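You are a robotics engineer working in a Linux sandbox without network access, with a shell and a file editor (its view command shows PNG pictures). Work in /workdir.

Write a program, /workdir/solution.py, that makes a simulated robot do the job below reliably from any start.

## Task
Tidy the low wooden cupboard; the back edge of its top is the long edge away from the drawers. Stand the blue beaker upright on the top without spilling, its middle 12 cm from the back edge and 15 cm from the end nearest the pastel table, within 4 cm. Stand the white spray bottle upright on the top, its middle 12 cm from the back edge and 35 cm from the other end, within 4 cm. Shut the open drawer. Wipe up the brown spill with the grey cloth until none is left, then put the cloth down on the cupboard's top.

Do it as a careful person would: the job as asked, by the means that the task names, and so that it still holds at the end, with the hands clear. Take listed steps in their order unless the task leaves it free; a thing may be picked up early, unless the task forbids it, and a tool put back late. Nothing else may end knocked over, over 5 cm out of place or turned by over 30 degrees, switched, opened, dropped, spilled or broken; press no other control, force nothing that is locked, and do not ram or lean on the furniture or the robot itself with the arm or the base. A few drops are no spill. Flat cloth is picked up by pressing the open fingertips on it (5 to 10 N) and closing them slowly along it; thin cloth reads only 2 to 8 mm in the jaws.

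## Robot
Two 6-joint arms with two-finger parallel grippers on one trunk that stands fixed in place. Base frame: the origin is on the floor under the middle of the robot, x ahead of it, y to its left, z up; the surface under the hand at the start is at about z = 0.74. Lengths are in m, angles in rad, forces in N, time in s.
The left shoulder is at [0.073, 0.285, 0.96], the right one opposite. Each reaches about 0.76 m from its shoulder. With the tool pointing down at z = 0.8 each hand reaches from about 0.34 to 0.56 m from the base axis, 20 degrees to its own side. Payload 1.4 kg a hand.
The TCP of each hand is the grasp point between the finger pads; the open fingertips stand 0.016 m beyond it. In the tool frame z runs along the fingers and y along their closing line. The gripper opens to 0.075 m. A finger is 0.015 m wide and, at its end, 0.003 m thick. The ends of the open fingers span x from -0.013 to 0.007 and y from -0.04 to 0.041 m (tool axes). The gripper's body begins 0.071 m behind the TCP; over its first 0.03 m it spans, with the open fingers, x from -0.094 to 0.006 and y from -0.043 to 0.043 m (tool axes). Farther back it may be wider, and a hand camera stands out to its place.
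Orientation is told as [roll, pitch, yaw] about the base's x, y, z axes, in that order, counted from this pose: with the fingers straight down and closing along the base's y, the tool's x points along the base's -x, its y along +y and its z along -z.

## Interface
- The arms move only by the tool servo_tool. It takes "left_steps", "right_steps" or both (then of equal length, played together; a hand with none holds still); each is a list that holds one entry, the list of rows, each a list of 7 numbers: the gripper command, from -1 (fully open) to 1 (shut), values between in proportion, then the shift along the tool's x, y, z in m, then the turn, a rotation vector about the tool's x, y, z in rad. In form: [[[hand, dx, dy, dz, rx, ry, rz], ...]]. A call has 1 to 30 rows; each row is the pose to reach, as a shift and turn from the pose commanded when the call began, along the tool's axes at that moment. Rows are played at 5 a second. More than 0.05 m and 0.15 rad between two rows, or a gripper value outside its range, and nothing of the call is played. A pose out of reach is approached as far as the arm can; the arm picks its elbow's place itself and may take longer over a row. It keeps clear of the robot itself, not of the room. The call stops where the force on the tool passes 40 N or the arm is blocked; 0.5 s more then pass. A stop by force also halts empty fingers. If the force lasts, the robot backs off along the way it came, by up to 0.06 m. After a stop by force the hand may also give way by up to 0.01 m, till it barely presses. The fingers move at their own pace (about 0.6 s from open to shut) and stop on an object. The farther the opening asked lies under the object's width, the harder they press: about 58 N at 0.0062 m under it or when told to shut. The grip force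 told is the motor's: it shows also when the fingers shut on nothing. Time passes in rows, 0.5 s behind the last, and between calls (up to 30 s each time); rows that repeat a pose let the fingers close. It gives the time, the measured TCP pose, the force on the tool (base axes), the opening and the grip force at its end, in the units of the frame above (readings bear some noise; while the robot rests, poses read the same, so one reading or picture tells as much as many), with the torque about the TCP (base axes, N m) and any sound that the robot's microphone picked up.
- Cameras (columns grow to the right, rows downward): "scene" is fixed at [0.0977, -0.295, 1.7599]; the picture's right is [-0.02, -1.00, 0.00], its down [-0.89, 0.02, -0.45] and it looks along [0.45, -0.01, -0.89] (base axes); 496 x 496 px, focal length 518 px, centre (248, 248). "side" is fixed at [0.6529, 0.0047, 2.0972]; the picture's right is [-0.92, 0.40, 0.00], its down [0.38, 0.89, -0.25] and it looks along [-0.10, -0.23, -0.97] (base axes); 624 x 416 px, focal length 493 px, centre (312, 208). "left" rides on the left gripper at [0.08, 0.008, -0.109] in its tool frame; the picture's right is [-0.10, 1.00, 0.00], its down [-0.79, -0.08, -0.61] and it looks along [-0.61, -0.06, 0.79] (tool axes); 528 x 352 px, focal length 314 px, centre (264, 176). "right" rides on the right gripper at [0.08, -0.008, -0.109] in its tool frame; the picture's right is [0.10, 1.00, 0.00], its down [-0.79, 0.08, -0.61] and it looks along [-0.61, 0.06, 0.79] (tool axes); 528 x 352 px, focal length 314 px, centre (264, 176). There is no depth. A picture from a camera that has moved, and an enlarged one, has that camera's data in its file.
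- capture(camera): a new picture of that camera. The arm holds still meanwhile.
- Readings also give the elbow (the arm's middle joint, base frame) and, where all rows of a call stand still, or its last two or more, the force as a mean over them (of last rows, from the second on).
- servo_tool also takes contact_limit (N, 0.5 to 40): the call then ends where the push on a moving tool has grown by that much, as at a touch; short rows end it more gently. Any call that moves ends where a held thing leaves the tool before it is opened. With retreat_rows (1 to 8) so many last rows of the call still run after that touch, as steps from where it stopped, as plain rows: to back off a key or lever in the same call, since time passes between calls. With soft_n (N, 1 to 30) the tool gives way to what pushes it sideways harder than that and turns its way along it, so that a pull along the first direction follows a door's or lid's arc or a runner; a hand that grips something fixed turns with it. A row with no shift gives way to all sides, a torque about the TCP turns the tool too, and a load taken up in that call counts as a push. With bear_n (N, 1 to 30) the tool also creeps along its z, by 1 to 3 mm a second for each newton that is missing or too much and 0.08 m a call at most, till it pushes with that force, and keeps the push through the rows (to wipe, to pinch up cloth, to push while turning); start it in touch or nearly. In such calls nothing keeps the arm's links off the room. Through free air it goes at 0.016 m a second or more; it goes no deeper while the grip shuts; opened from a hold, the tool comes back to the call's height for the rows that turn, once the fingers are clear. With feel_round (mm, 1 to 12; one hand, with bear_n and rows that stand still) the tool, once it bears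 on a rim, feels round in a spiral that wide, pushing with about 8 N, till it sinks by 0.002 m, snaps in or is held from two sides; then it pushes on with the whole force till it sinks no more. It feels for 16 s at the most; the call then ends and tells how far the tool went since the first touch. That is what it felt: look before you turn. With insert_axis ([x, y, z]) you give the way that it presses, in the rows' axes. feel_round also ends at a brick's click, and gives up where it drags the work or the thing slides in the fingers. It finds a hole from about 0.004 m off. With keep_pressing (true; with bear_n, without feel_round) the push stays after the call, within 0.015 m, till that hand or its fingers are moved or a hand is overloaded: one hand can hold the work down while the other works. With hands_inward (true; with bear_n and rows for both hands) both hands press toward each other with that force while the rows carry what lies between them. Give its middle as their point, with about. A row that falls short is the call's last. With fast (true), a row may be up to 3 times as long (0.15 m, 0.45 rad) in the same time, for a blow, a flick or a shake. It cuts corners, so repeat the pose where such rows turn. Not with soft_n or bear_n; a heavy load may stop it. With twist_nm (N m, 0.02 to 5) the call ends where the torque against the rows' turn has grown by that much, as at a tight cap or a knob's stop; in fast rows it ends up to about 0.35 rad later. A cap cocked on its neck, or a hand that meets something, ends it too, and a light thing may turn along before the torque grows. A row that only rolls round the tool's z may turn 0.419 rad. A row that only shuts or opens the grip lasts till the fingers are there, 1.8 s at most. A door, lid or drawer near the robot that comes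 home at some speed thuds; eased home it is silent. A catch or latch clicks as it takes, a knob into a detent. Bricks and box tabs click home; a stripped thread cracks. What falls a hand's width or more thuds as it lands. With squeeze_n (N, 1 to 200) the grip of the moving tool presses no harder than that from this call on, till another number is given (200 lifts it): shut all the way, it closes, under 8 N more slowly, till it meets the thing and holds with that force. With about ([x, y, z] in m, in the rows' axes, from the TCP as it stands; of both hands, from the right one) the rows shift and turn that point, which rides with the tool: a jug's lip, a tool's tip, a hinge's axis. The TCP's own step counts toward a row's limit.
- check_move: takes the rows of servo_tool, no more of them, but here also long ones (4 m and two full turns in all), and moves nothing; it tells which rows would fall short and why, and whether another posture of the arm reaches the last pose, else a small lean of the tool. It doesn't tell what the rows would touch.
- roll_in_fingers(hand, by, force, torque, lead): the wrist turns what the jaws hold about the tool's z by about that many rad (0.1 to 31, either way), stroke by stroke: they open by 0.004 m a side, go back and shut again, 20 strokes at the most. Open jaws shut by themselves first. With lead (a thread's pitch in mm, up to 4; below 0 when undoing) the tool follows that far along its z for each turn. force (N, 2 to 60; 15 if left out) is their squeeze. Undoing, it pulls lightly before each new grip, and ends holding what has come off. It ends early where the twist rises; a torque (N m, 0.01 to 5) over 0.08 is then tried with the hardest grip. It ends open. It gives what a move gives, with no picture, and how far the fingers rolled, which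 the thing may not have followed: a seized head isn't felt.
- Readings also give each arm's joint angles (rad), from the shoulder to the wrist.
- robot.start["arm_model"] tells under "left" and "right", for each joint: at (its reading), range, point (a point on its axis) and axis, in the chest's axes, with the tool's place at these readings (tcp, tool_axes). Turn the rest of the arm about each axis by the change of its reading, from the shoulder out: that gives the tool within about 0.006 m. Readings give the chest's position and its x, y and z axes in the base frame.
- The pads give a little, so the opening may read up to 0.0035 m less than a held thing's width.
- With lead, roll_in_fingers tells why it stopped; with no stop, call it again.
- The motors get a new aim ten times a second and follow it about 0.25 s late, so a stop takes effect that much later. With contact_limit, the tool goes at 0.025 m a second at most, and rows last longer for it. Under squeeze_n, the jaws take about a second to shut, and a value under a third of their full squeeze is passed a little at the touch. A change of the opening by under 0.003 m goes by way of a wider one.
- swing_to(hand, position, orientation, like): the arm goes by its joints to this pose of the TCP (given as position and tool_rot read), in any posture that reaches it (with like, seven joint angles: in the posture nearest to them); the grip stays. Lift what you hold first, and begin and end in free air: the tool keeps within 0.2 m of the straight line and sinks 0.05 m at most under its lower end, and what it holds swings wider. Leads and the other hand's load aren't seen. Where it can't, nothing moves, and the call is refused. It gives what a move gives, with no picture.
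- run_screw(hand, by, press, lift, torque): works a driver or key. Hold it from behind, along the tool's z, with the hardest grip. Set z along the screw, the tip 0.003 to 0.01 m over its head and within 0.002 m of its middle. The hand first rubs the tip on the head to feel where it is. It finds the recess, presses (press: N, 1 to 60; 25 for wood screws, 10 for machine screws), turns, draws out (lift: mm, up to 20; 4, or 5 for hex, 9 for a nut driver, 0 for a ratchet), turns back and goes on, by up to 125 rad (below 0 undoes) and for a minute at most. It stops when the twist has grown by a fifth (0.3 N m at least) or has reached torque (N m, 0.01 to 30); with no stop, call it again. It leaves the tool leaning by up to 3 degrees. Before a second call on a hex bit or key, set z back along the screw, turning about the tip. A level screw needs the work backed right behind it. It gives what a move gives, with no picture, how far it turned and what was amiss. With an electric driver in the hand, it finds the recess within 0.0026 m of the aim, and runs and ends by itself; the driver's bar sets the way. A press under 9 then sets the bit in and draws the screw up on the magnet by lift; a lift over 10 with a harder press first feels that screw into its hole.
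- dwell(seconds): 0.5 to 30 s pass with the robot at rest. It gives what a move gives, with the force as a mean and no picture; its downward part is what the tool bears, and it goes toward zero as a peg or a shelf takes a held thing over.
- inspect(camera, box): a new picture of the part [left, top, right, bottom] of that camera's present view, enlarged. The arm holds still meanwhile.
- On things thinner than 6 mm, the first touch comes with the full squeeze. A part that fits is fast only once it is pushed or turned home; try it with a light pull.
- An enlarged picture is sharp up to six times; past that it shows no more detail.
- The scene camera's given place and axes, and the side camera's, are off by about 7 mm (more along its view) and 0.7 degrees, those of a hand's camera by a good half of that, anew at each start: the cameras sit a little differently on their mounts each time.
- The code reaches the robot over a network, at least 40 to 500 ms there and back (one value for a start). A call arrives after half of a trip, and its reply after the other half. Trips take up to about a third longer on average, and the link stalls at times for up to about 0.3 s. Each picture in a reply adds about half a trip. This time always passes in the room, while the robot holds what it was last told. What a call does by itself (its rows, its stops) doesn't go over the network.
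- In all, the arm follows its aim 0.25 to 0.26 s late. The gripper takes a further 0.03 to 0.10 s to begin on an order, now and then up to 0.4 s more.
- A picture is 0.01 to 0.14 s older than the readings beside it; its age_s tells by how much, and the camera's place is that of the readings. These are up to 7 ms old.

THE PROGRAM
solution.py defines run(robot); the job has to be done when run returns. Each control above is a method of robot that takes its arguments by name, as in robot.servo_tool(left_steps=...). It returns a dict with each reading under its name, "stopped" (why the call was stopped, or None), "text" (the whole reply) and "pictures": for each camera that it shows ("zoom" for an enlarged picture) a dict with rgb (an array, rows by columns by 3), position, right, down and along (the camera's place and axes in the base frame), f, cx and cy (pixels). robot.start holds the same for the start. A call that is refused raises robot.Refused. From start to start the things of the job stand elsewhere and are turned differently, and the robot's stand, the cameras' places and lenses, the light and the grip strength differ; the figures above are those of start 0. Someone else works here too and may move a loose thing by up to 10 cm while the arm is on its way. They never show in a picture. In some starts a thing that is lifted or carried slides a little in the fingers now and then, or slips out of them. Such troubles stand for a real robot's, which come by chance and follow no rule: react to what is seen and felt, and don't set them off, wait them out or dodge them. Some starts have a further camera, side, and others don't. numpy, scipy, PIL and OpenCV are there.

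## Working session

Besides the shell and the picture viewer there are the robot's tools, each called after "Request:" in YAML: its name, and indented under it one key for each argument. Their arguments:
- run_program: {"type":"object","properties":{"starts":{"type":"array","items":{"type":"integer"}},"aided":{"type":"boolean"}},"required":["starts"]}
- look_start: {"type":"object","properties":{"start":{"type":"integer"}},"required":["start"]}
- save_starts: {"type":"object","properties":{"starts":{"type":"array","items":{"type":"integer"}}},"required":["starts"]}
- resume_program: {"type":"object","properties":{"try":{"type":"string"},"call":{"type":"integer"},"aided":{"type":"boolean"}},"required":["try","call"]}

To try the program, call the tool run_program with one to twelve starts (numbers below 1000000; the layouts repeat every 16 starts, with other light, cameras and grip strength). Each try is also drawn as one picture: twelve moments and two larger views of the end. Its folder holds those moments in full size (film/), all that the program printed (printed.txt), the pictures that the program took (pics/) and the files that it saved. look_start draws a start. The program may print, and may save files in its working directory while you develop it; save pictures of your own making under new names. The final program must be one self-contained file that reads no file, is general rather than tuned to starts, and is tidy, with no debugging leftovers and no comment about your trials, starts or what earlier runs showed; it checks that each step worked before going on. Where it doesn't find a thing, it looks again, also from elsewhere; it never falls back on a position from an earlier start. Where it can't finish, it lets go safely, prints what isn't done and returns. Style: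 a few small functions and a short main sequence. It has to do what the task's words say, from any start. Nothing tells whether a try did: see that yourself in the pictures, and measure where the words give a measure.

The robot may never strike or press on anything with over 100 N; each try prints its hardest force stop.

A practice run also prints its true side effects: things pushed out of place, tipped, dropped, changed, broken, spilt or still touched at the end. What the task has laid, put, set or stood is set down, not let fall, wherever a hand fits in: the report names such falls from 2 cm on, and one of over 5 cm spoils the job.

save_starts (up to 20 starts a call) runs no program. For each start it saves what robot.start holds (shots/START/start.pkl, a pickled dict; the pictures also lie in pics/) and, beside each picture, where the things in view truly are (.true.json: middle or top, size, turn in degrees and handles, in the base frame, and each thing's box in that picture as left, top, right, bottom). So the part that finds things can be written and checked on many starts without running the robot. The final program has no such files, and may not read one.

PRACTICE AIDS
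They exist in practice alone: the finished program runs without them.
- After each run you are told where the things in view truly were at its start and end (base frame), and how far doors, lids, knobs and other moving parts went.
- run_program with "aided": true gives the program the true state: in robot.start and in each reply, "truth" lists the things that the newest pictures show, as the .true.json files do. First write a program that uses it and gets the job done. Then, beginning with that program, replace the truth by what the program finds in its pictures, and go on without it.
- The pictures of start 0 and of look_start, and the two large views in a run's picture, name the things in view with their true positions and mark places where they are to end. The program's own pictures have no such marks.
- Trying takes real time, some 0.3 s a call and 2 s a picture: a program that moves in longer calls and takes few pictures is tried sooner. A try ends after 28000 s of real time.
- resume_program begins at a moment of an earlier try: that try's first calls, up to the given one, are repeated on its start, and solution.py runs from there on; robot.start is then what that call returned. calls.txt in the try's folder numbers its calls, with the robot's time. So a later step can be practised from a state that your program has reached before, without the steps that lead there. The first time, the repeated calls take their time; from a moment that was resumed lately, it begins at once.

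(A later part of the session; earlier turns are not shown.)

```bash
cd /workdir/dev; cat p5_steps.py
```

```text
# ---------------------------------------------------------------- standing the beaker and the bottle

def rim_pinch(frame, yaw, tilt, wall, _):
    """Tool poses that pinch the beaker's left or right wall at the rim, and how good they are."""
    depth = np.minimum(0.024, 0.05 / np.tan(tilt))
    tip = np.column_stack([np.minimum(0.031 * tilt - 0.018, 0.011), np.copysign(0.043, wall), 0.13 - depth, np.ones(len(yaw))])
    tips = (pose(frame[:3, 3], yaw) @ tip[..., None])[:, :3, 0]
    return tip_at(tips, yaw, tilt), -0.02 * (tilt - 0.45) ** 2


def shoulder_grip(frame, yaw, tilt, depth, height):
    """Level tool poses that grip the bottle under its head, and how good they are: its flat sides hold best."""
    turn = yaw - bearing(frame[:3, 0])
    long, wide = (np.interp(height, BODY[:, 0], BODY[:, k]) for k in (1, 2))
    half = np.hypot(long * np.sin(turn), wide * np.cos(turn))
    tangent = np.abs((long ** 2 - wide ** 2) * np.sin(turn) * np.cos(turn)) / half
    tools = tip_at(frame[:3, 3] + depth[:, None] * heading(yaw) + height[:, None] * UP, yaw, tilt)
    x, y, z = (place(np.linalg.inv(tools) @ frame, np.vstack([TRIGGER, HEEL])) - TIP).transpose(2, 0, 1)
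    head = np.max([half[:, None] - np.abs(y), z, (1.05 * z - x - 0.015) / 1.45], 0).min(1)
    margins = np.minimum([OPEN / 2 - half, depth - tangent, head], 0.014)
    return tools, 2 * margins.min(0) + margins.mean(0) - 0.03 * np.sin(turn) ** 2 - 0.1 * (tilt - 1.62) ** 2


# low and high bound what poses takes after the yaw; far, near and away are the hand's stand-offs (see backed).
Grasp = namedtuple('Grasp', 'poses low high height weight gaps release tapers far near away goal')
GRASPS = {'beaker': Grasp(rim_pinch, low=(0.1, -1, 0), high=(1.35, 1, 0), height=0.12, weight=4.5,
                          gaps=(0.0015, 0.027), release=OPEN, tapers=False,
                          far=(0, 0.13), near=(0.025, 0.04), away=(0.07, 0), goal=(END - 0.15, BACK - 0.12, 0)),
          'bottle': Grasp(shoulder_grip, low=(1.45, 0.006, 0.135), high=(1.8, 0.02, 0.166), height=0.16, weight=10.0,
                          gaps=(0.022, 0.062), release=0.024, tapers=True,
                          far=(0, 0.135), near=(0, 0.075), away=(0, 0.08, 0.2), goal=(0.35 - END, BACK - 0.12, 0))}
Carry = namedtuple('Carry', 'value arm choice way')
LIFT = 0.025


def backed(tools, up, back, dip=0.0):
    """Poses raised and drawn back; dipping the fingers spares the wrist."""
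    return shifted(tools, up * UP - back * tools[..., :3, 2]) @ tool_pose((0, 0, 0), 0.0, np.pi - dip)


def detour(cell, name, shift):
    """The shift half way along a carry that keeps a thing clear of the others."""
    for bow in (0, 0.04, -0.04, 0.08, -0.08):
        half = shift / 2 + bow * cell.top[:3, 1]
        line = cell.things[name][:3, 3] + np.vstack([np.linspace(0 * half, half, 8), np.linspace(half, shift, 8)])
        if clearance(np.column_stack([line + LIFT * UP, np.full(16, 0.055)]), cell.boxes(name)) > 0:
            return half
    return shift / 2


def plan_carry(arm, name, frame, like=None):
    """The best way to look at a thing, take it, carry it to its goal and leave it."""
    cell, grasp, side, start = arm.cell, GRASPS[name], arm.side, frame[:3, 3]
    shift = place(cell.top, grasp.goal) - cell.things[name][:3, 3]
    half, obstacles = detour(cell, name, shift), arm.obstacles(name)
    first, last = bearing(start - SHOULDER[side]), bearing(start + shift - SHOULDER[side])
    axis = start - arm.offset / 2             # the thing truly stands between where scene and hand show it

    def ways(p):
        take, quality = grasp.poses(frame, first + p[:, 0], *p[:, 3:].T)
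        turn, short = last + p[:, 1] - first - p[:, 0], p[:, 2:3] * heading(last)
        over, leave = (pose(axis + by - part * short, part * turn) @ shifted(take, -axis)
                       for by, part in ((half, 0.5), (shift, 1)))
        way = [backed(take, *grasp.far), backed(take, *grasp.near), take,
               *shifted(np.array([take, over, leave]), LIFT * UP), leave, backed(leave, *grasp.away)]
        return np.stack(way, 1), quality

    def value(p):
        way, quality = ways(p)
        postures = inverse(side, way[:, 3:6])
        loaded = slack(postures + give(side, postures, (grasp.weight + 1) * UP)).reshape(len(p), -1).min(1)
        elbow = postures[:, 2].reshape(len(p), -1).min(1)
        return (np.minimum(way_room(side, way, OPEN, obstacles), 0.03) + quality - 0.3 * np.maximum(0.03 - loaded, 0)
                - 0.15 * np.maximum(0.85 - elbow, 0) ** 2 - 0.01 * (p[:, :2] ** 2).sum(1) - 20 * p[:, 2] ** 2)

    low, high = np.array([(-0.9, -0.9, 0, *grasp.low), (0.9, 0.9, 0.015, *grasp.high)])
    if like is not None:
        low, high = np.clip([like - 0.2 * (high - low), like + 0.2 * (high - low)], low, high)
    worth, choice = best(value, low, high, cell.rng, 250, 10)
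    way = ways(choice[None])[0]  #DBG
    say('plan', name, side, round(worth, 4), choice, 'turn', round(np.degrees(first + choice[0] - bearing(frame[:3, 0])) % 360), 'room', way_room(side, way, OPEN, obstacles), 'elbow', inverse(side, way)[:, 2].round(2))  #DBG
    return Carry(worth, arm, choice, ways(choice[None])[0][0])


def feasible(*plans):
    plan = max(plans, key=lambda each: each.value)
    if plan.value < -0.3:
        raise Trouble('out of reach')
    return plan


def approach(cell, name):
    """Bring the better hand close to a thing, till its camera shows it where expected; the plan from there on."""
    plan = feasible(*(plan_carry(arm, name, shifted(cell.things[name], arm.offset)) for arm in cell.arms))
    arm = plan.arm
    arm.travel(inverse(arm.side, plan.way[0])[0])
    for look in range(4):
        expected, far = shifted(cell.things[name], arm.offset), plan.way[0]
        frame = sight(arm, name, 0.025 if look else 0.055)
        if apart(frame, expected) > 0.065:
            break
        plan = feasible(plan_carry(arm, name, frame, plan.choice))
        if look and apart(frame, expected) < 0.015:
            return plan
        arm.move(far, plan.way[0])
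        arm.settle(plan.way[1])
    raise Trouble(f'the {name} has been moved')


def check_hold(arm, name, least, most):
    if not least < arm.reading('finger_gap') < most:
        raise Trouble(f'the {name} is not in the fingers')


def carry(arm, name, way):
    """Lift, carry and set down in one call. What tapers is first lifted on the spot, to let it settle in the fingers."""
    grasp = GRASPS[name]
    bear, rest = grasp.weight * UP, 0 * UP
    check_hold(arm, name, *grasp.gaps)
    if grasp.tapers:
        arm.stroke(way[0], (way[1], bear, 8), (way[0], rest, 8))
        check_hold(arm, name, *grasp.gaps)
        slide = max((arm.tool - way[0])[2, 3], 0)
        if slide > 0.05:
            raise Trouble(f'the {name} has slid through the fingers')
        way = shifted(way, slide * UP)
        arm.move(way[0])
    arm.stroke(way[0], (way[1], bear, 6), (way[2], bear, 8), (way[3], bear, 8), (way[4], rest, 8))


def stand(cell, name):
    """Carry a thing low over the top to its goal."""
    plan = approach(cell, name)
    arm, grasp = plan.arm, GRASPS[name]
    arm.settle(plan.way[1])
    arm.settle(plan.way[2], step=0.012)
    cell.picture(arm.side)  #DBG
    held = np.linalg.inv(arm.tool) @ cell.things[name]
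    try:
        arm.grip(0)
        carry(arm, name, plan.way[2:])
        cell.picture(arm.side)  #DBG
    finally:
        cell.things[name] = arm.tool @ held
        arm.relax()
        arm.grip(min(arm.reading('finger_gap') + grasp.release, OPEN))
        away = backed(arm.tool, *grasp.away)
        arm.move(shifted(away, (plan.way[-1] - away)[2, 3] * UP), step=0.012)     # the hand may have slid upward


def stands(cell, name, within):
    frame = find(cell, name, partial(spot, name=name))
    say('OFF', name, local(cell.top, frame[:3, 3]) - GRASPS[name].goal)  #DBG
    return apart(frame, cell.top @ pose(GRASPS[name].goal)) < within


# ---------------------------------------------------------------- shutting the drawer

Push = namedtuple('Push', 'value arm way')


def plan_push(arm, span):
    """The best way for the shut fingers to push the drawer home, at a point within this span of its front."""
    cell, side, inward = arm.cell, arm.side, arm.cell.top[:3, 1]
    top = shifted(cell.top, arm.offset / 2 - 0.007 * cell.pushes * UP)
    gaps = cell.drawer * np.array([1, 1, 0.5, 0]) + [0.06, 0, 0, 0]

    def ways(p):
        tools = []
        for gap in gaps:
            yaw, tilt, roll = (p[:, 5:] + gap / gaps[0] * (p[:, 2:5] - p[:, 5:])).T
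            tip = place(top, np.column_stack([p[:, 0], np.full(len(p), FRONT - gap), p[:, 1] - TOP]))
            tool = tool_pose(tip, bearing(inward) + yaw, tilt, roll)
            tools.append(shifted(tool, -TIP[2] * tool[:, :3, 2]))
        return np.stack(tools, 1)

    def value(p):
        way = ways(p)
        room = np.min([way_room(side, way[:, k:k + 1], 0, furniture(top, min(gap, cell.drawer)), fingers=False)
                       for k, gap in enumerate(gaps)], 0)
        postures = inverse(side, way[:, 1:])
        loaded = postures + give(side, postures, 22 * inward)
        bend = np.linalg.norm(forward(side, loaded)[0][:, :3, 2] - way[:, 1:, :3, 2].reshape(-1, 3), axis=1)
        flaws = (0.1 * np.maximum(0.8 - postures[:, 2], 0) ** 2 + 0.2 * np.maximum(-slack(loaded), 0)
                 + 0.2 * np.maximum(0.1 - slack(postures), 0) + 0.1 * np.maximum(bend - 0.3, 0)
                 + 0.03 * ramp(hardness(side, postures, inward), 1100, 3000))
        return (np.minimum(room, 0.03) - 2 * cramped(side, way, 0, TRUNK, 0.02) - flaws.reshape(len(p), -1).max(1)
                - 0.15 * (p[:, 1] - 0.44) - 0.004 * ((p[:, 2:5] - p[:, 5:]) ** 2).sum(1))

    low, high = (span[0], 0.42, *(-1.2, 0, -2.5) * 2), (span[1], 0.46, *(1.2, 1.5, 2.5) * 2)
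    worth, choice = best(value, low, high, cell.rng, 400, 16)
    q = inverse(side, ways(choice[None])); say('plan push', side, round(worth, 4), choice, 'hard', hardness(side, q, inward).round(), 'elbow', q[:, 2].round(2), 'slack', slack(q).round(2), 'bend', np.linalg.norm(forward(side, q + give(side, q, 22 * inward))[0][:, :3, 2] - forward(side, q)[0][:, :3, 2], axis=1).round(2), 'trunk', way_room(side, ways(choice[None]), 0, TRUNK).round(3), 'room', [way_room(side, ways(choice[None])[:, k:k + 1], 0, furniture(top, min(gap, cell.drawer)), fingers=False).round(3)[0].item() for k, gap in enumerate(gaps)])  #DBG
    return Push(worth, arm, ways(choice[None])[0])


def shut_drawer(cell):
    plan = feasible(*(plan_push(arm, span) for arm in cell.arms for span in ((-0.36, 0), (0, 0.36))))
    arm, inward = plan.arm, cell.top[:3, 1]
    arm.travel(inverse(arm.side, plan.way[0])[0], 0)
    arm.settle(plan.way[0])
    cell.pushes += 1
    try:
        cell.latched = arm.press(through(*plan.way, shifted(plan.way[-1], 0.04 * inward)), inward, 28)
    finally:
        arm.relax()
        arm.move(*[tool for tool in plan.way[:0:-1] if (arm.tool - tool)[:3, 3] @ inward > 0.01], plan.way[0])


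def drawer_is_shut(cell):
    if cell.pushes:
        cell.drawer = drawer_gap(cell.picture('scene'), cell.top) or (0 if cell.latched else 0.02)
    else:
        cell.drawer = find(cell, 'open drawer', lambda _, picture: drawer_gap(picture, cell.top))
    return not cell.drawer


# ---------------------------------------------------------------- wiping

Wipe = namedtuple('Wipe', 'value arm pinch rest rub')


def see_cloth(cell, picture):
    """How far each point of FLAT lies inside the cloth, if the picture shows it."""
    depth = cloth_depth(open_view(cell, picture))
    say('cloth', depth.max(), FLAT[np.unravel_index(depth.argmax(), depth.shape)])  #DBG
    if depth.max() > 0.025:
        return depth


def see_spill(cell, picture):
    """Which points of FLAT the spill covers, if the picture shows it."""
    count, labels, sizes, _ = cv2.connectedComponentsWithStats(np.uint8(puddle(open_view(cell, picture))))
    if count > 1:
        return labels == 1 + sizes[1:, cv2.CC_STAT_AREA].argmax()


def wood_at(cell, points):
    """How much these points of the top look like bare wood now."""
    picture = cell.picture('scene')
    return sample(picture, colours(picture)['wood'], place(cell.top, points[::4, None]))


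def plan_wipe(arm, middle, radius, corners):
    """The best tool poses to pinch the cloth near its middle, to put it back, and to rub between the corners."""
    cell, side = arm.cell, arm.side
    obstacles, standing = arm.obstacles(), arm.as_read(cell.boxes('sponge'))
    spots, corners = (place(cell.top, points) + arm.offset / 2 for points in ([middle, cell.cloth_place], corners))

    def ways(p):
        holds = [(at + p[:, :1] * heading(p[:, 1]), bearing(at - SHOULDER[side]) + p[:, 2], p[:, 3]) for at in spots]
        rubs = [(corner, bearing(corners.mean(0) - SHOULDER[side]) + p[:, 4], p[:, 5]) for corner in corners]
        midways = [[(one + other) / 2 for one, other in zip(hold, rubs[0])] for hold in holds]
        return np.stack([tip_at(*stop) for stop in holds + rubs + midways], 1)

    def value(p):
        way = ways(p)
        stations = np.concatenate([shifted(way[:, :2], 0.07 * UP), shifted(way, 0.02 * UP)], 1)
        crowding = (cramped(side, stations, OPEN, obstacles, 0.015) + 2 * cramped(side, way, OPEN, TRUNK, 0.035)
                    + 0.7 * cramped(side, way, OPEN, standing, 0.07))
        postures = inverse(side, way)
        flaws = (0.05 * np.maximum(0.9 - postures[:, 2], 0) ** 2
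                 + 0.3 * np.maximum(0.03 - slack(postures + give(side, postures, -9 * UP)), 0))
        return (-crowding - flaws.reshape(len(p), -1).max(1)
                - (p[:, 2:] - (0, 0.15, 0, 0.15)) ** 2 @ (0.004, 0.02, 0.004, 0.02) - p[:, 0] ** 2)

    worth, choice = best(value, (0, -4, -1.7, 0, -1.7, -0.2), (max(radius - 0.055, 0), 4, 1.7, 1.1, 1.7, 1), cell.rng, 250, 10)
    say('plan wipe', side, round(worth, 4), choice, 'trunk', way_room(side, ways(choice[None]).reshape(-1, 1, 4, 4), OPEN, TRUNK).min().round(3), 'standing', way_room(side, ways(choice[None]).reshape(-1, 1, 4, 4), OPEN, standing).round(3), 'slack', slack(inverse(side, ways(choice[None]))).round(2), 'elbow', inverse(side, ways(choice[None]))[:, 2].round(2))  #DBG
    return Wipe(worth, arm, *ways(choice[None])[0, :3])


def touch_down(arm, tool, force):
    """Go down onto the top near this pose and press on it; the pose reached."""
    arm.settle(shifted(tool, 0.035 * UP), 0.006)
    arm.press(between(shifted(tool, 0.035 * UP), shifted(tool, -0.05 * UP)), -UP, force)
    return shifted(tool, (arm.tool - tool)[2, 3] * UP)


def pinch_cloth(arm, tool):
    """Press the open fingertips on the cloth and close them slowly along it; the pose in which they did."""
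    tool = touch_down(arm, tool, 3)
    arm.stroke(tool, (tool, -8 * UP, 4), (tool, -8 * UP, 22), (tool, 0 * UP, 3), force=-4 * UP,
               gaps=np.interp(np.arange(29), (6, 22), (OPEN, 0)))
    arm.grip(0)
    return tool


def raster(corners):
    """Points that zigzag over the rectangle of these corners, first one way and then the other."""
    points = []
    for first, second, third, fourth in (corners, corners[[2, 1, 0, 3]]):
        lanes = int(np.linalg.norm(fourth - first) / 0.03) + 2
        for lane, ends in enumerate(zip(np.linspace(first, fourth, lanes), np.linspace(second, third, lanes))):
            points += ends[::-1] if lane % 2 else ends
    return np.array(points)


def reach_cloth(cell, corners):
    """Bring the better hand over the cloth; the plan from there on."""
    depth = find(cell, 'cloth', see_cloth)
    middle = FLAT[depth > 0.9 * depth.max()].mean(0)
    if cell.cloth_place is None:
        away = middle - corners.mean(0)
        cell.cloth_place = np.clip(corners.mean(0) + away * max(0.26 / np.linalg.norm(away), 1),
                                   (0.15 - END, FRONT + 0.14, 0), (END - 0.15, BACK - 0.14, 0))
    plan = feasible(*(plan_wipe(arm, middle, depth.max(), corners) for arm in cell.arms))
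    before = wood_at(cell, FLAT[depth > 0.02])
    plan.arm.travel(inverse(plan.arm.side, shifted(plan.pinch, 0.07 * UP))[0])
    bared = wood_at(cell, FLAT[depth > 0.02]) - before > 0.7
    say('bare', bared.mean())  #DBG
    if bared.mean() > 0.1:
        raise Trouble('the cloth has been moved')
    return plan


def wipe(cell):
    """Rub the cloth over all that is left of the spill, and put it back."""
    middle, half = (cell.stains.min(0) + cell.stains.max(0)) / 2, np.maximum(np.ptp(cell.stains, axis=0) / 2 + 0.02, 0.03)
    corners = middle + half * np.array([(-1, -1, 0), (1, -1, 0), (1, 1, 0), (-1, 1, 0)])
    plan = reach_cloth(cell, corners)
    arm, high = plan.arm, 0.05 * UP
    try:
        level = (pinch_cloth(arm, plan.pinch) - plan.pinch)[2, 3] * UP
        check_hold(arm, 'cloth', 0.0015, OPEN)
        arm.move(shifted(arm.tool, high), shifted(plan.rub, level + high))
        rub = touch_down(arm, shifted(plan.rub, level), 0)
        for point in raster(corners)[1:]:
            check_hold(arm, 'cloth', 0.0015, OPEN)
            arm.rub(shifted(rub, cell.top[:3, :3] @ (point - corners[0])), 5)
        arm.relax()
        arm.move(shifted(arm.tool, high), *shifted(np.array([plan.rub, plan.rest]), level + high))
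        arm.settle(shifted(plan.rest, level + 0.012 * UP), 0.006, 0.01)
    finally:
        arm.relax()
        arm.grip(OPEN)
        arm.move(shifted(arm.tool, 0.07 * UP))


def is_clean(cell):
    """Whether bare wood shows where the spill was, and the cloth lies on the top."""
    if cell.spill is None:
        cell.spill = find(cell, 'spill', see_spill)
        cell.stains = FLAT[cell.spill]
        return False
    view = flat_view(close_up(cell, place(cell.top, FLAT[grown(cell.spill, 0.09)])), cell.top, cell.boxes())
    cell.stains = FLAT[stains(view) & grown(cell.spill, 0.03) | (cloth_depth(view) > 0) & cell.spill]
    say('stains', len(cell.stains), cell.stains.mean(0) if len(cell.stains) else '')  #DBG
    return not len(cell.stains) and find(cell, 'cloth', see_cloth).any()


# ---------------------------------------------------------------- the job

def placing(name, within):
    return f'stand the {name} at its place', partial(stands, name=name, within=within), partial(stand, name=name)


# A step is (title, check, action); at the end the standing things are checked once more.
STEPS = (placing('beaker', 0.027), placing('bottle', 0.027),
         ('shut the drawer', drawer_is_shut, shut_drawer),
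         ('wipe up the spill and put the cloth down', is_clean, wipe),
         placing('beaker', 0.035), placing('bottle', 0.035))


def achieve(cell, check, action=None, tries=6):
    """Act until a look with both arms out of the way shows the step done."""
    for left in range(tries, -1, -1):
        try:
            park(cell)
            if check(cell):
                return True
            if left:
                spot_all(cell, cell.picture('scene'))
                action(cell)
        except (Trouble, cell.robot.Refused) as trouble:
            print('Trouble:', trouble)
            say('TROUBLE', trouble)  #DBG
        finally:  #DBG
            dump()  #DBG
    return False


def run(robot):
    cell = Cell(robot)
    survey(cell, robot.start['pictures']['scene'])
    if not achieve(cell, sees_cupboard, tries=0):
        print('Not done: the whole job')
        return
    done = {}
    for title, check, action in STEPS:
        say('STEP', title)  #DBG
        done[title] = achieve(cell, check, action)
    for title in done:
        print('Done:' if done[title] else 'Not done:', title)
```

```bash
cd /workdir/dev; cat t_leave.py t_route.py t_lag.py; cat dbg.py; nproc
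```

```text
"""plan every travel of a whole job on the true layout, with noise; report route failures and times"""
import sys,time,os
exec(open('full.py').read()); exec(open('dbg.py').read())
from truth import truth
from util import load
src=open('vis.py').read(); exec(src[src.index('np.set_print'):])
say=lambda *a:None
class R: pass
def put(cell,side,q):
    s=1 if side=='right' else -1
    cell.reply[side+'_joint angles']=[s*q[0],q[1],0,q[2],q[3],np.pi/2-s*q[4],s*q[5]]
PATH=[]; CELLS=[0]
def play(s,p,*a): put(s.cell,s.side,p[-1]); PATH.append((s.side,p)); return True
Arm.play=play
def timed(f,*a):
    t=time.time(); PATH.clear()
    try: f(*a)
    except Trouble as e: return 'FAIL %.0f'%(time.time()-t)
    t=time.time()-t; s,p=PATH[-1]; c=clearance(arm_balls(s,p,OPEN),CELLS[0].boxes()); g=np.linalg.norm(forward(s,p)[0][:,:3,3]-forward(s,p[0])[0][0,:3,3],axis=1)
    return '%.1fs/%d'%(t,sum(len(thinned(s,p,0.03)) for s,p in PATH))+('(%.0f)'%(1000*c[g>0.06].min()) if (g>0.06).any() else '')
def one(i):
    r=R(); r.start=dict(load(i)); T=truth(i); out=[]
    cell=Cell(r); rng=cell.rng=np.random.default_rng(i); cell.top=topof(T); cell.things=true_frames(T); cell.drawer=0.1
    CELLS[0]=cell; out.append(timed(park,cell))
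    for n in GRASPS:
        plan=max((plan_carry(a,n,cell.things[n]) for a in cell.arms),key=lambda p:p.value); arm=plan.arm
        out.append(n+' to '+timed(arm.travel,inverse(arm.side,plan.way[0])[0])+' from')
        cell.things[n]=plan.way[-2]@np.linalg.inv(plan.way[2])@cell.things[n]
        for k in range(3):
            q=inverse(arm.side,shifted(plan.way[-1],rng.normal(0,0.007,3)-0.008*UP))[0]; put(cell,arm.side,q); arm.parked=False
            out.append(timed(park,cell)+'[%.2f %.3f]'%(slack(q),clearance(arm_balls(arm.side,q,OPEN),cell.boxes())[0]))
    cell.cloth_place=np.array([-.278,-.085,0]); cell.drawer=0
    plan=max((plan_wipe(a,cell.cloth_place,0.11,np.array([(-.08,-.185,0),(.045,-.185,0),(.045,-.075,0),(-.08,-.075,0)])) for a in cell.arms),key=lambda p:p.value)
    out.append('wipe '+timed(plan.arm.travel,inverse(plan.arm.side,shifted(plan.pinch,0.07*UP))[0])); out.append(timed(park,cell))
    print(i,*out,flush=True)
from multiprocessing import Pool
with Pool(2) as p: p.map(one,list(map(int,sys.argv[1:])),1)
import sys,time,os
exec(open('full.py').read()); exec(open('dbg.py').read())
from truth import truth
from util import load
src=open('vis.py').read(); exec(src[src.index('np.set_print'):])
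say=lambda *a:None
class R: pass
Arm.play=lambda s,p,*a:True
for i in map(int,sys.argv[1:]):
    r=R(); r.start=dict(load(i)); T=truth(i)
    r.start['left_joint angles']=[-1.2,FOLDED[0],0,FOLDED[1],FOLDED[2],np.pi/2,0]
    r.start['right_joint angles']=[-0.8,FOLDED[0],0,FOLDED[1],FOLDED[2],np.pi/2,0]
    cell=Cell(r); cell.rng=np.random.default_rng(i); cell.top=topof(T); cell.things=true_frames(T); cell.drawer=0.1; arm=cell.arms[1]
    for seed in range(4):
        arm.offset=cell.rng.uniform(-.03,.03,3)*(seed>0)
        plan=plan_push(arm,(0,.36)); q=inverse('right',plan.way[0])[0]; res=[]
        for k in range(5):
            t=time.time()
            try: arm.travel(q,0); res.append(round(time.time()-t,1))
            except Trouble: res.append('FAIL %.0f'%(time.time()-t))
        print(i,q.round(2),arm.offset.round(3),clearance(arm_balls('right',q,0),arm.obstacles()).round(3),res,flush=True)
import sys,pickle,glob
exec(open('full.py').read())
np.set_printoptions(precision=2,suppress=True,linewidth=200)
for f in sorted(sum([glob.glob(f'/workdir/runs/{r}_start*/log.pkl') for r in sys.argv[1:]],[])):
    M=pickle.load(open(f,'rb'))[1]
    for n,(side,before,rows,goal,post,_,F,Mo,st) in enumerate(M):
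        if len(rows)<5: continue
        _,sh,el,pi,_,_=rows.T
        reach=HUB+UPPER*np.sin(sh)+FORE*np.sin(sh+el-KINK)+WRIST*np.sin(sh+el+pi)
        lag=post-rows[-1]
        if reach.min()<0.07 or np.abs(lag[[0,1,2]]).max()>0.2: print(f.split('/')[-2],n,len(rows),'reach min',reach.min().round(3),'last',reach[-1].round(3),'lag',lag)
import pickle  #DBG
np.set_printoptions(precision=4, suppress=True, linewidth=250)  #DBG
LOG, MOVES, TRUE = [], [], {}  #DBG
def say(*a): print(*a, file=open('trace.txt', 'a'))  #DBG
def dump(): pickle.dump((LOG, MOVES), open('log.pkl', 'wb'))  #DBG
def note(cell, cam, pic, r):  #DBG
    tr = r.get('truth', [])  #DBG
    LOG.append((str(len(LOG)), cam, pic, {a.side: a.tool for a in cell.arms}, tr))  #DBG
    say('PIC', len(LOG) - 1, cam, [(t['name'][-6:], t['centre'], t.get('tilt'), t.get('now')) for t in tr if t['name'] in ('water beaker', 'cleaning spray', 'top low cupboard drawer', 'sponge', 'dusting rag')])  #DBG
2
```

```bash
cd /workdir/dev; export OMP_NUM_THREADS=1; time timeout 560 python t_leave.py 0 1 2 3 4 5 6 7 8 9 10 11 12 13 14 15
```

```text
1 0.1s/29(428) beaker to 0.0s/18(67) from 0.1s/21(110)[0.21 0.057] 0.1s/21(105)[0.38 0.049] 0.1s/22(92)[0.13 0.039] bottle to 0.1s/25(62) from 1.0s/20(48)[0.48 0.005] 0.8s/20(47)[0.49 0.006] 0.6s/19(61)[0.50 0.018] wipe 0.2s/24(86) 0.1s/15(160)
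0 0.1s/38(307) beaker to 0.0s/20(95) from 0.1s/20(84)[0.70 0.044] 0.2s/20(84)[0.72 0.038] 0.1s/19(88)[0.70 0.050] bottle to 0.6s/54(62) from 1.0s/38(57)[0.34 0.041] 1.7s/29(49)[0.38 0.010] 1.9s/23(53)[0.36 0.017] wipe 0.4s/25(134) 0.2s/23(159)
2 0.1s/35(269) beaker to 0.0s/20(95) from 0.2s/20(80)[0.74 0.032] 0.2s/20(87)[0.68 0.040] 0.1s/19(90)[0.69 0.051] bottle to 0.5s/37(56) from 1.4s/33(48)[0.50 0.005] 1.2s/34(49)[0.52 0.008] 1.4s/33(39)[0.52 0.005] wipe 0.4s/48(134) 0.8s/54(80)
3 0.1s/30(262) beaker to 0.0s/12(95) from 0.1s/11(110)[0.66 0.051] 0.1s/12(102)[0.66 0.043] 0.0s/11(113)[0.64 0.058] bottle to 0.4s/24(55) from 1.1s/20(55)[0.44 0.019] 1.4s/20(55)[0.40 0.014] 1.3s/22(67)[0.43 0.019] wipe 0.0s/20(136) 0.1s/20(145)
4 0.1s/35(177) beaker to 0.0s/9(95) from 0.3s/9(86)[0.56 0.027] 0.1s/8(114)[0.63 0.053] 0.3s/9(91)[0.61 0.032] bottle to 0.1s/22(63) from 1.2s/27(54)[0.23 0.011] 0.8s/33(56)[0.21 0.023] 1.1s/31(53)[0.23 0.013] wipe 0.3s/26(66) 0.4s/32(59)
5 0.1s/38(124) beaker to 0.0s/11(95) from 0.2s/9(99)[0.56 0.038] 0.2s/9(97)[0.62 0.038] 0.2s/9(103)[0.58 0.043] bottle to 0.2s/22(66) from 0.8s/26(49)[0.31 0.003] 0.8s/29(55)[0.28 0.023] 0.8s/35(53)[0.30 0.012] wipe 0.4s/36(130) 0.1s/29(64)
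6 0.1s/36(235) beaker to 0.0s/12(95) from 0.2s/9(100)[0.85 0.040] 0.1s/9(107)[0.82 0.047] 0.2s/9(101)[0.84 0.042] bottle to 0.0s/22(56) from 2.4s/50(37)[0.22 0.000] 2.6s/43(38)[0.23 0.004] 3.5s/62(36)[0.24 0.000] wipe 0.1s/36(57) 0.3s/28(83)
7 0.1s/30(425) beaker to 0.0s/19(70) from 0.2s/23(99)[0.35 0.047] 0.2s/24(90)[0.45 0.030] 0.1s/23(104)[0.30 0.051] bottle to 0.8s/46(57) from 1.0s/22(45)[0.37 0.005] 1.2s/23(38)[0.42 0.001] 1.4s/23(29)[0.45 -0.002] wipe 0.3s/22(79) 0.1s/15(138)
8 0.1s/29(257) beaker to 0.0s/19(92) from 0.1s/20(91)[0.66 0.050] 0.2s/20(86)[0.76 0.036] 0.1s/20(94)[0.67 0.051] bottle to 0.2s/38(52) from 1.2s/21(57)[0.34 0.025] 1.0s/22(76)[0.36 0.030] 1.8s/24(52)[0.36 0.003] wipe 0.0s/21(164) 0.1s/21(189)
9 0.1s/30(443) beaker to 0.0s/19(69) from 0.1s/38(81)[0.27 0.041] 0.2s/39(90)[0.37 0.037] 0.2s/39(83)[0.25 0.034] bottle to 0.6s/30(60) from 1.0s/36(42)[0.53 0.001] 1.1s/40(47)[0.55 0.004] 1.8s/27(53)[0.52 0.007] wipe 0.0s/15(132) 0.1s/15(171)
10 0.1s/28(231) beaker to 0.0s/23(80) from 0.2s/21(90)[1.09 0.038] 0.2s/22(88)[1.03 0.037] 0.2s/21(89)[1.13 0.037] bottle to 0.3s/41(71) from 0.9s/25(61)[0.40 0.016] 0.7s/24(66)[0.37 0.030] 1.1s/30(59)[0.33 0.024] wipe 0.0s/21(142) 0.1s/21(176)
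11 0.1s/33(248) beaker to 0.0s/16(95) from 0.1s/18(93)[0.54 0.047] 0.2s/19(89)[0.57 0.036] 0.3s/19(84)[0.61 0.027] bottle to 0.3s/35(58) from 1.7s/28(54)[0.34 0.006] 1.1s/26(53)[0.31 0.020] 1.1s/26(53)[0.32 0.017] wipe 0.0s/23(161) 0.0s/23(197)
12 0.1s/36(247) beaker to 0.0s/25(91) from 0.2s/23(85)[0.68 0.036] 0.3s/24(82)[0.69 0.026] 0.1s/22(87)[0.68 0.046] bottle to 0.6s/40(58) from 0.9s/27(54)[0.33 0.018] 1.5s/29(51)[0.35 0.003] 1.3s/28(57)[0.36 0.010] wipe 0.0s/23(147) 0.1s/23(184)
13 0.1s/37(130) beaker to 0.0s/10(95) from 0.2s/9(100)[0.84 0.040] 0.3s/9(93)[0.87 0.034] 0.2s/9(98)[0.85 0.039] bottle to 0.2s/26(60) from 1.1s/25(50)[0.17 0.011] 1.1s/29(53)[0.17 0.011] 1.1s/31(42)[0.19 0.003] wipe 0.2s/38(87) 0.2s/32(99)
14 0.1s/39(168) beaker to 0.0s/12(95) from 0.2s/11(93)[0.85 0.039] 0.2s/11(98)[0.82 0.045] 0.2s/10(95)[0.83 0.043] bottle to 0.0s/32(62) from 0.8s/24(55)[0.34 0.011] 1.7s/26(56)[0.34 0.011] 1.5s/32(62)[0.32 0.019] wipe 0.2s/36(80) 0.2s/27(173)
15 0.1s/35(214) beaker to 0.0s/12(95) from 0.1s/8(108)[0.62 0.047] 0.0s/8(116)[0.59 0.057] 0.3s/9(94)[0.57 0.035] bottle to 0.0s/24(59) from 2.2s/48(39)[0.21 0.006] 2.5s/40(37)[0.24 0.002] 1.6s/21(40)[0.18 0.007] wipe 0.1s/35(72) 0.5s/34(65)
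real	3m13.383s
user	6m3.044s
sys	0m5.708s
```

```bash
cd /workdir/dev; diff ../runs/044_start10/solution.py ../solution.py; export OMP_NUM_THREADS=1; timeout 400 python t_route.py 2 3
```

```text
150a151,156
> def outreach(postures):
>     """How far the wrist lies ahead of the shoulder's upright axis; near that axis the arm does not follow its rows."""
>     _, shoulder, elbow, pitch, _, _ = postures.T
>     return HUB + UPPER * np.sin(shoulder) + FORE * np.sin(shoulder + elbow - KINK) + WRIST * np.sin(shoulder + elbow + pitch)
> 
> 
390c396
<         tight = room(ends).min(1) - 0.003
---
>         tight, folded = room(ends).min(1) - 0.003, min(*outreach(ends) - 0.01, 0.1)
394c400,401
<             return room(postures).min(1) > np.minimum((tight + 0.06 * np.maximum(gone - 0.15, 0)).min(1), ROOMY)
---
>             needed = np.minimum((tight + 0.06 * np.maximum(gone - 0.15, 0)).min(1), ROOMY)
>             return (room(postures).min(1) > needed) & (outreach(postures) > folded)
842c849
< # low and high bound what poses takes after the yaw; far, near and away are the hand's stand-offs (up, back).
---
> # low and high bound what poses takes after the yaw; far, near and away are the hand's stand-offs (see backed).
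849c856
<                           far=(0, 0.135), near=(0, 0.075), away=(0, 0.07), goal=(0.35 - END, BACK - 0.12, 0))}
---
>                           far=(0, 0.135), near=(0, 0.075), away=(0, 0.08, 0.2), goal=(0.35 - END, BACK - 0.12, 0))}
854,855c861,863
< def backed(tools, up, back):
<     return shifted(tools, up * UP - back * tools[..., :3, 2])
---
> def backed(tools, up, back, dip=0.0):
>     """Poses raised and drawn back; dipping the fingers spares the wrist."""
>     return shifted(tools, up * UP - back * tools[..., :3, 2]) @ tool_pose((0, 0, 0), 0.0, np.pi - dip)
2 [ 0.89  1.57  2.   -0.44 -0.    0.54] [-0. -0.  0.] [0.022] [1.7, 1.6, 1.6, 1.4, 1.6]
2 [ 0.99  1.58  1.75 -0.08 -0.11  0.07] [ 0.027 -0.015 -0.009] [0.021] [1.0, 0.9, 0.9, 0.9, 0.9]
2 [ 0.89  1.61  1.98 -0.43 -0.04  0.71] [-0.007 -0.008 -0.017] [0.021] [13.5, 4.3, 4.7, 3.9, 3.0]
2 [ 0.97  1.53  1.88 -0.22 -0.07 -0.05] [ 0.023 -0.027  0.019] [0.02] [0.8, 1.0, 1.0, 1.1, 0.9]
3 [ 0.89  1.57  2.   -0.43 -0.    0.53] [-0. -0.  0.] [0.022] [1.9, 1.6, 1.5, 1.7, 1.9]
3 [ 0.91  1.53  2.01 -0.39 -0.    0.46] [-0.026 -0.023  0.012] [0.022] [2.0, 1.5, 1.5, 1.1, 1.2]
3 [ 0.92  1.61  1.9  -0.36 -0.02  0.59] [ 0.     0.018 -0.02 ] [0.024] [1.6, 2.5, 2.0, 3.8, 4.2]
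3 [ 0.95  1.63  1.86 -0.35 -0.    0.62] [-0.029  0.021 -0.012] [0.013] [1.5, 8.9, 2.8, 5.1, 10.1]
```

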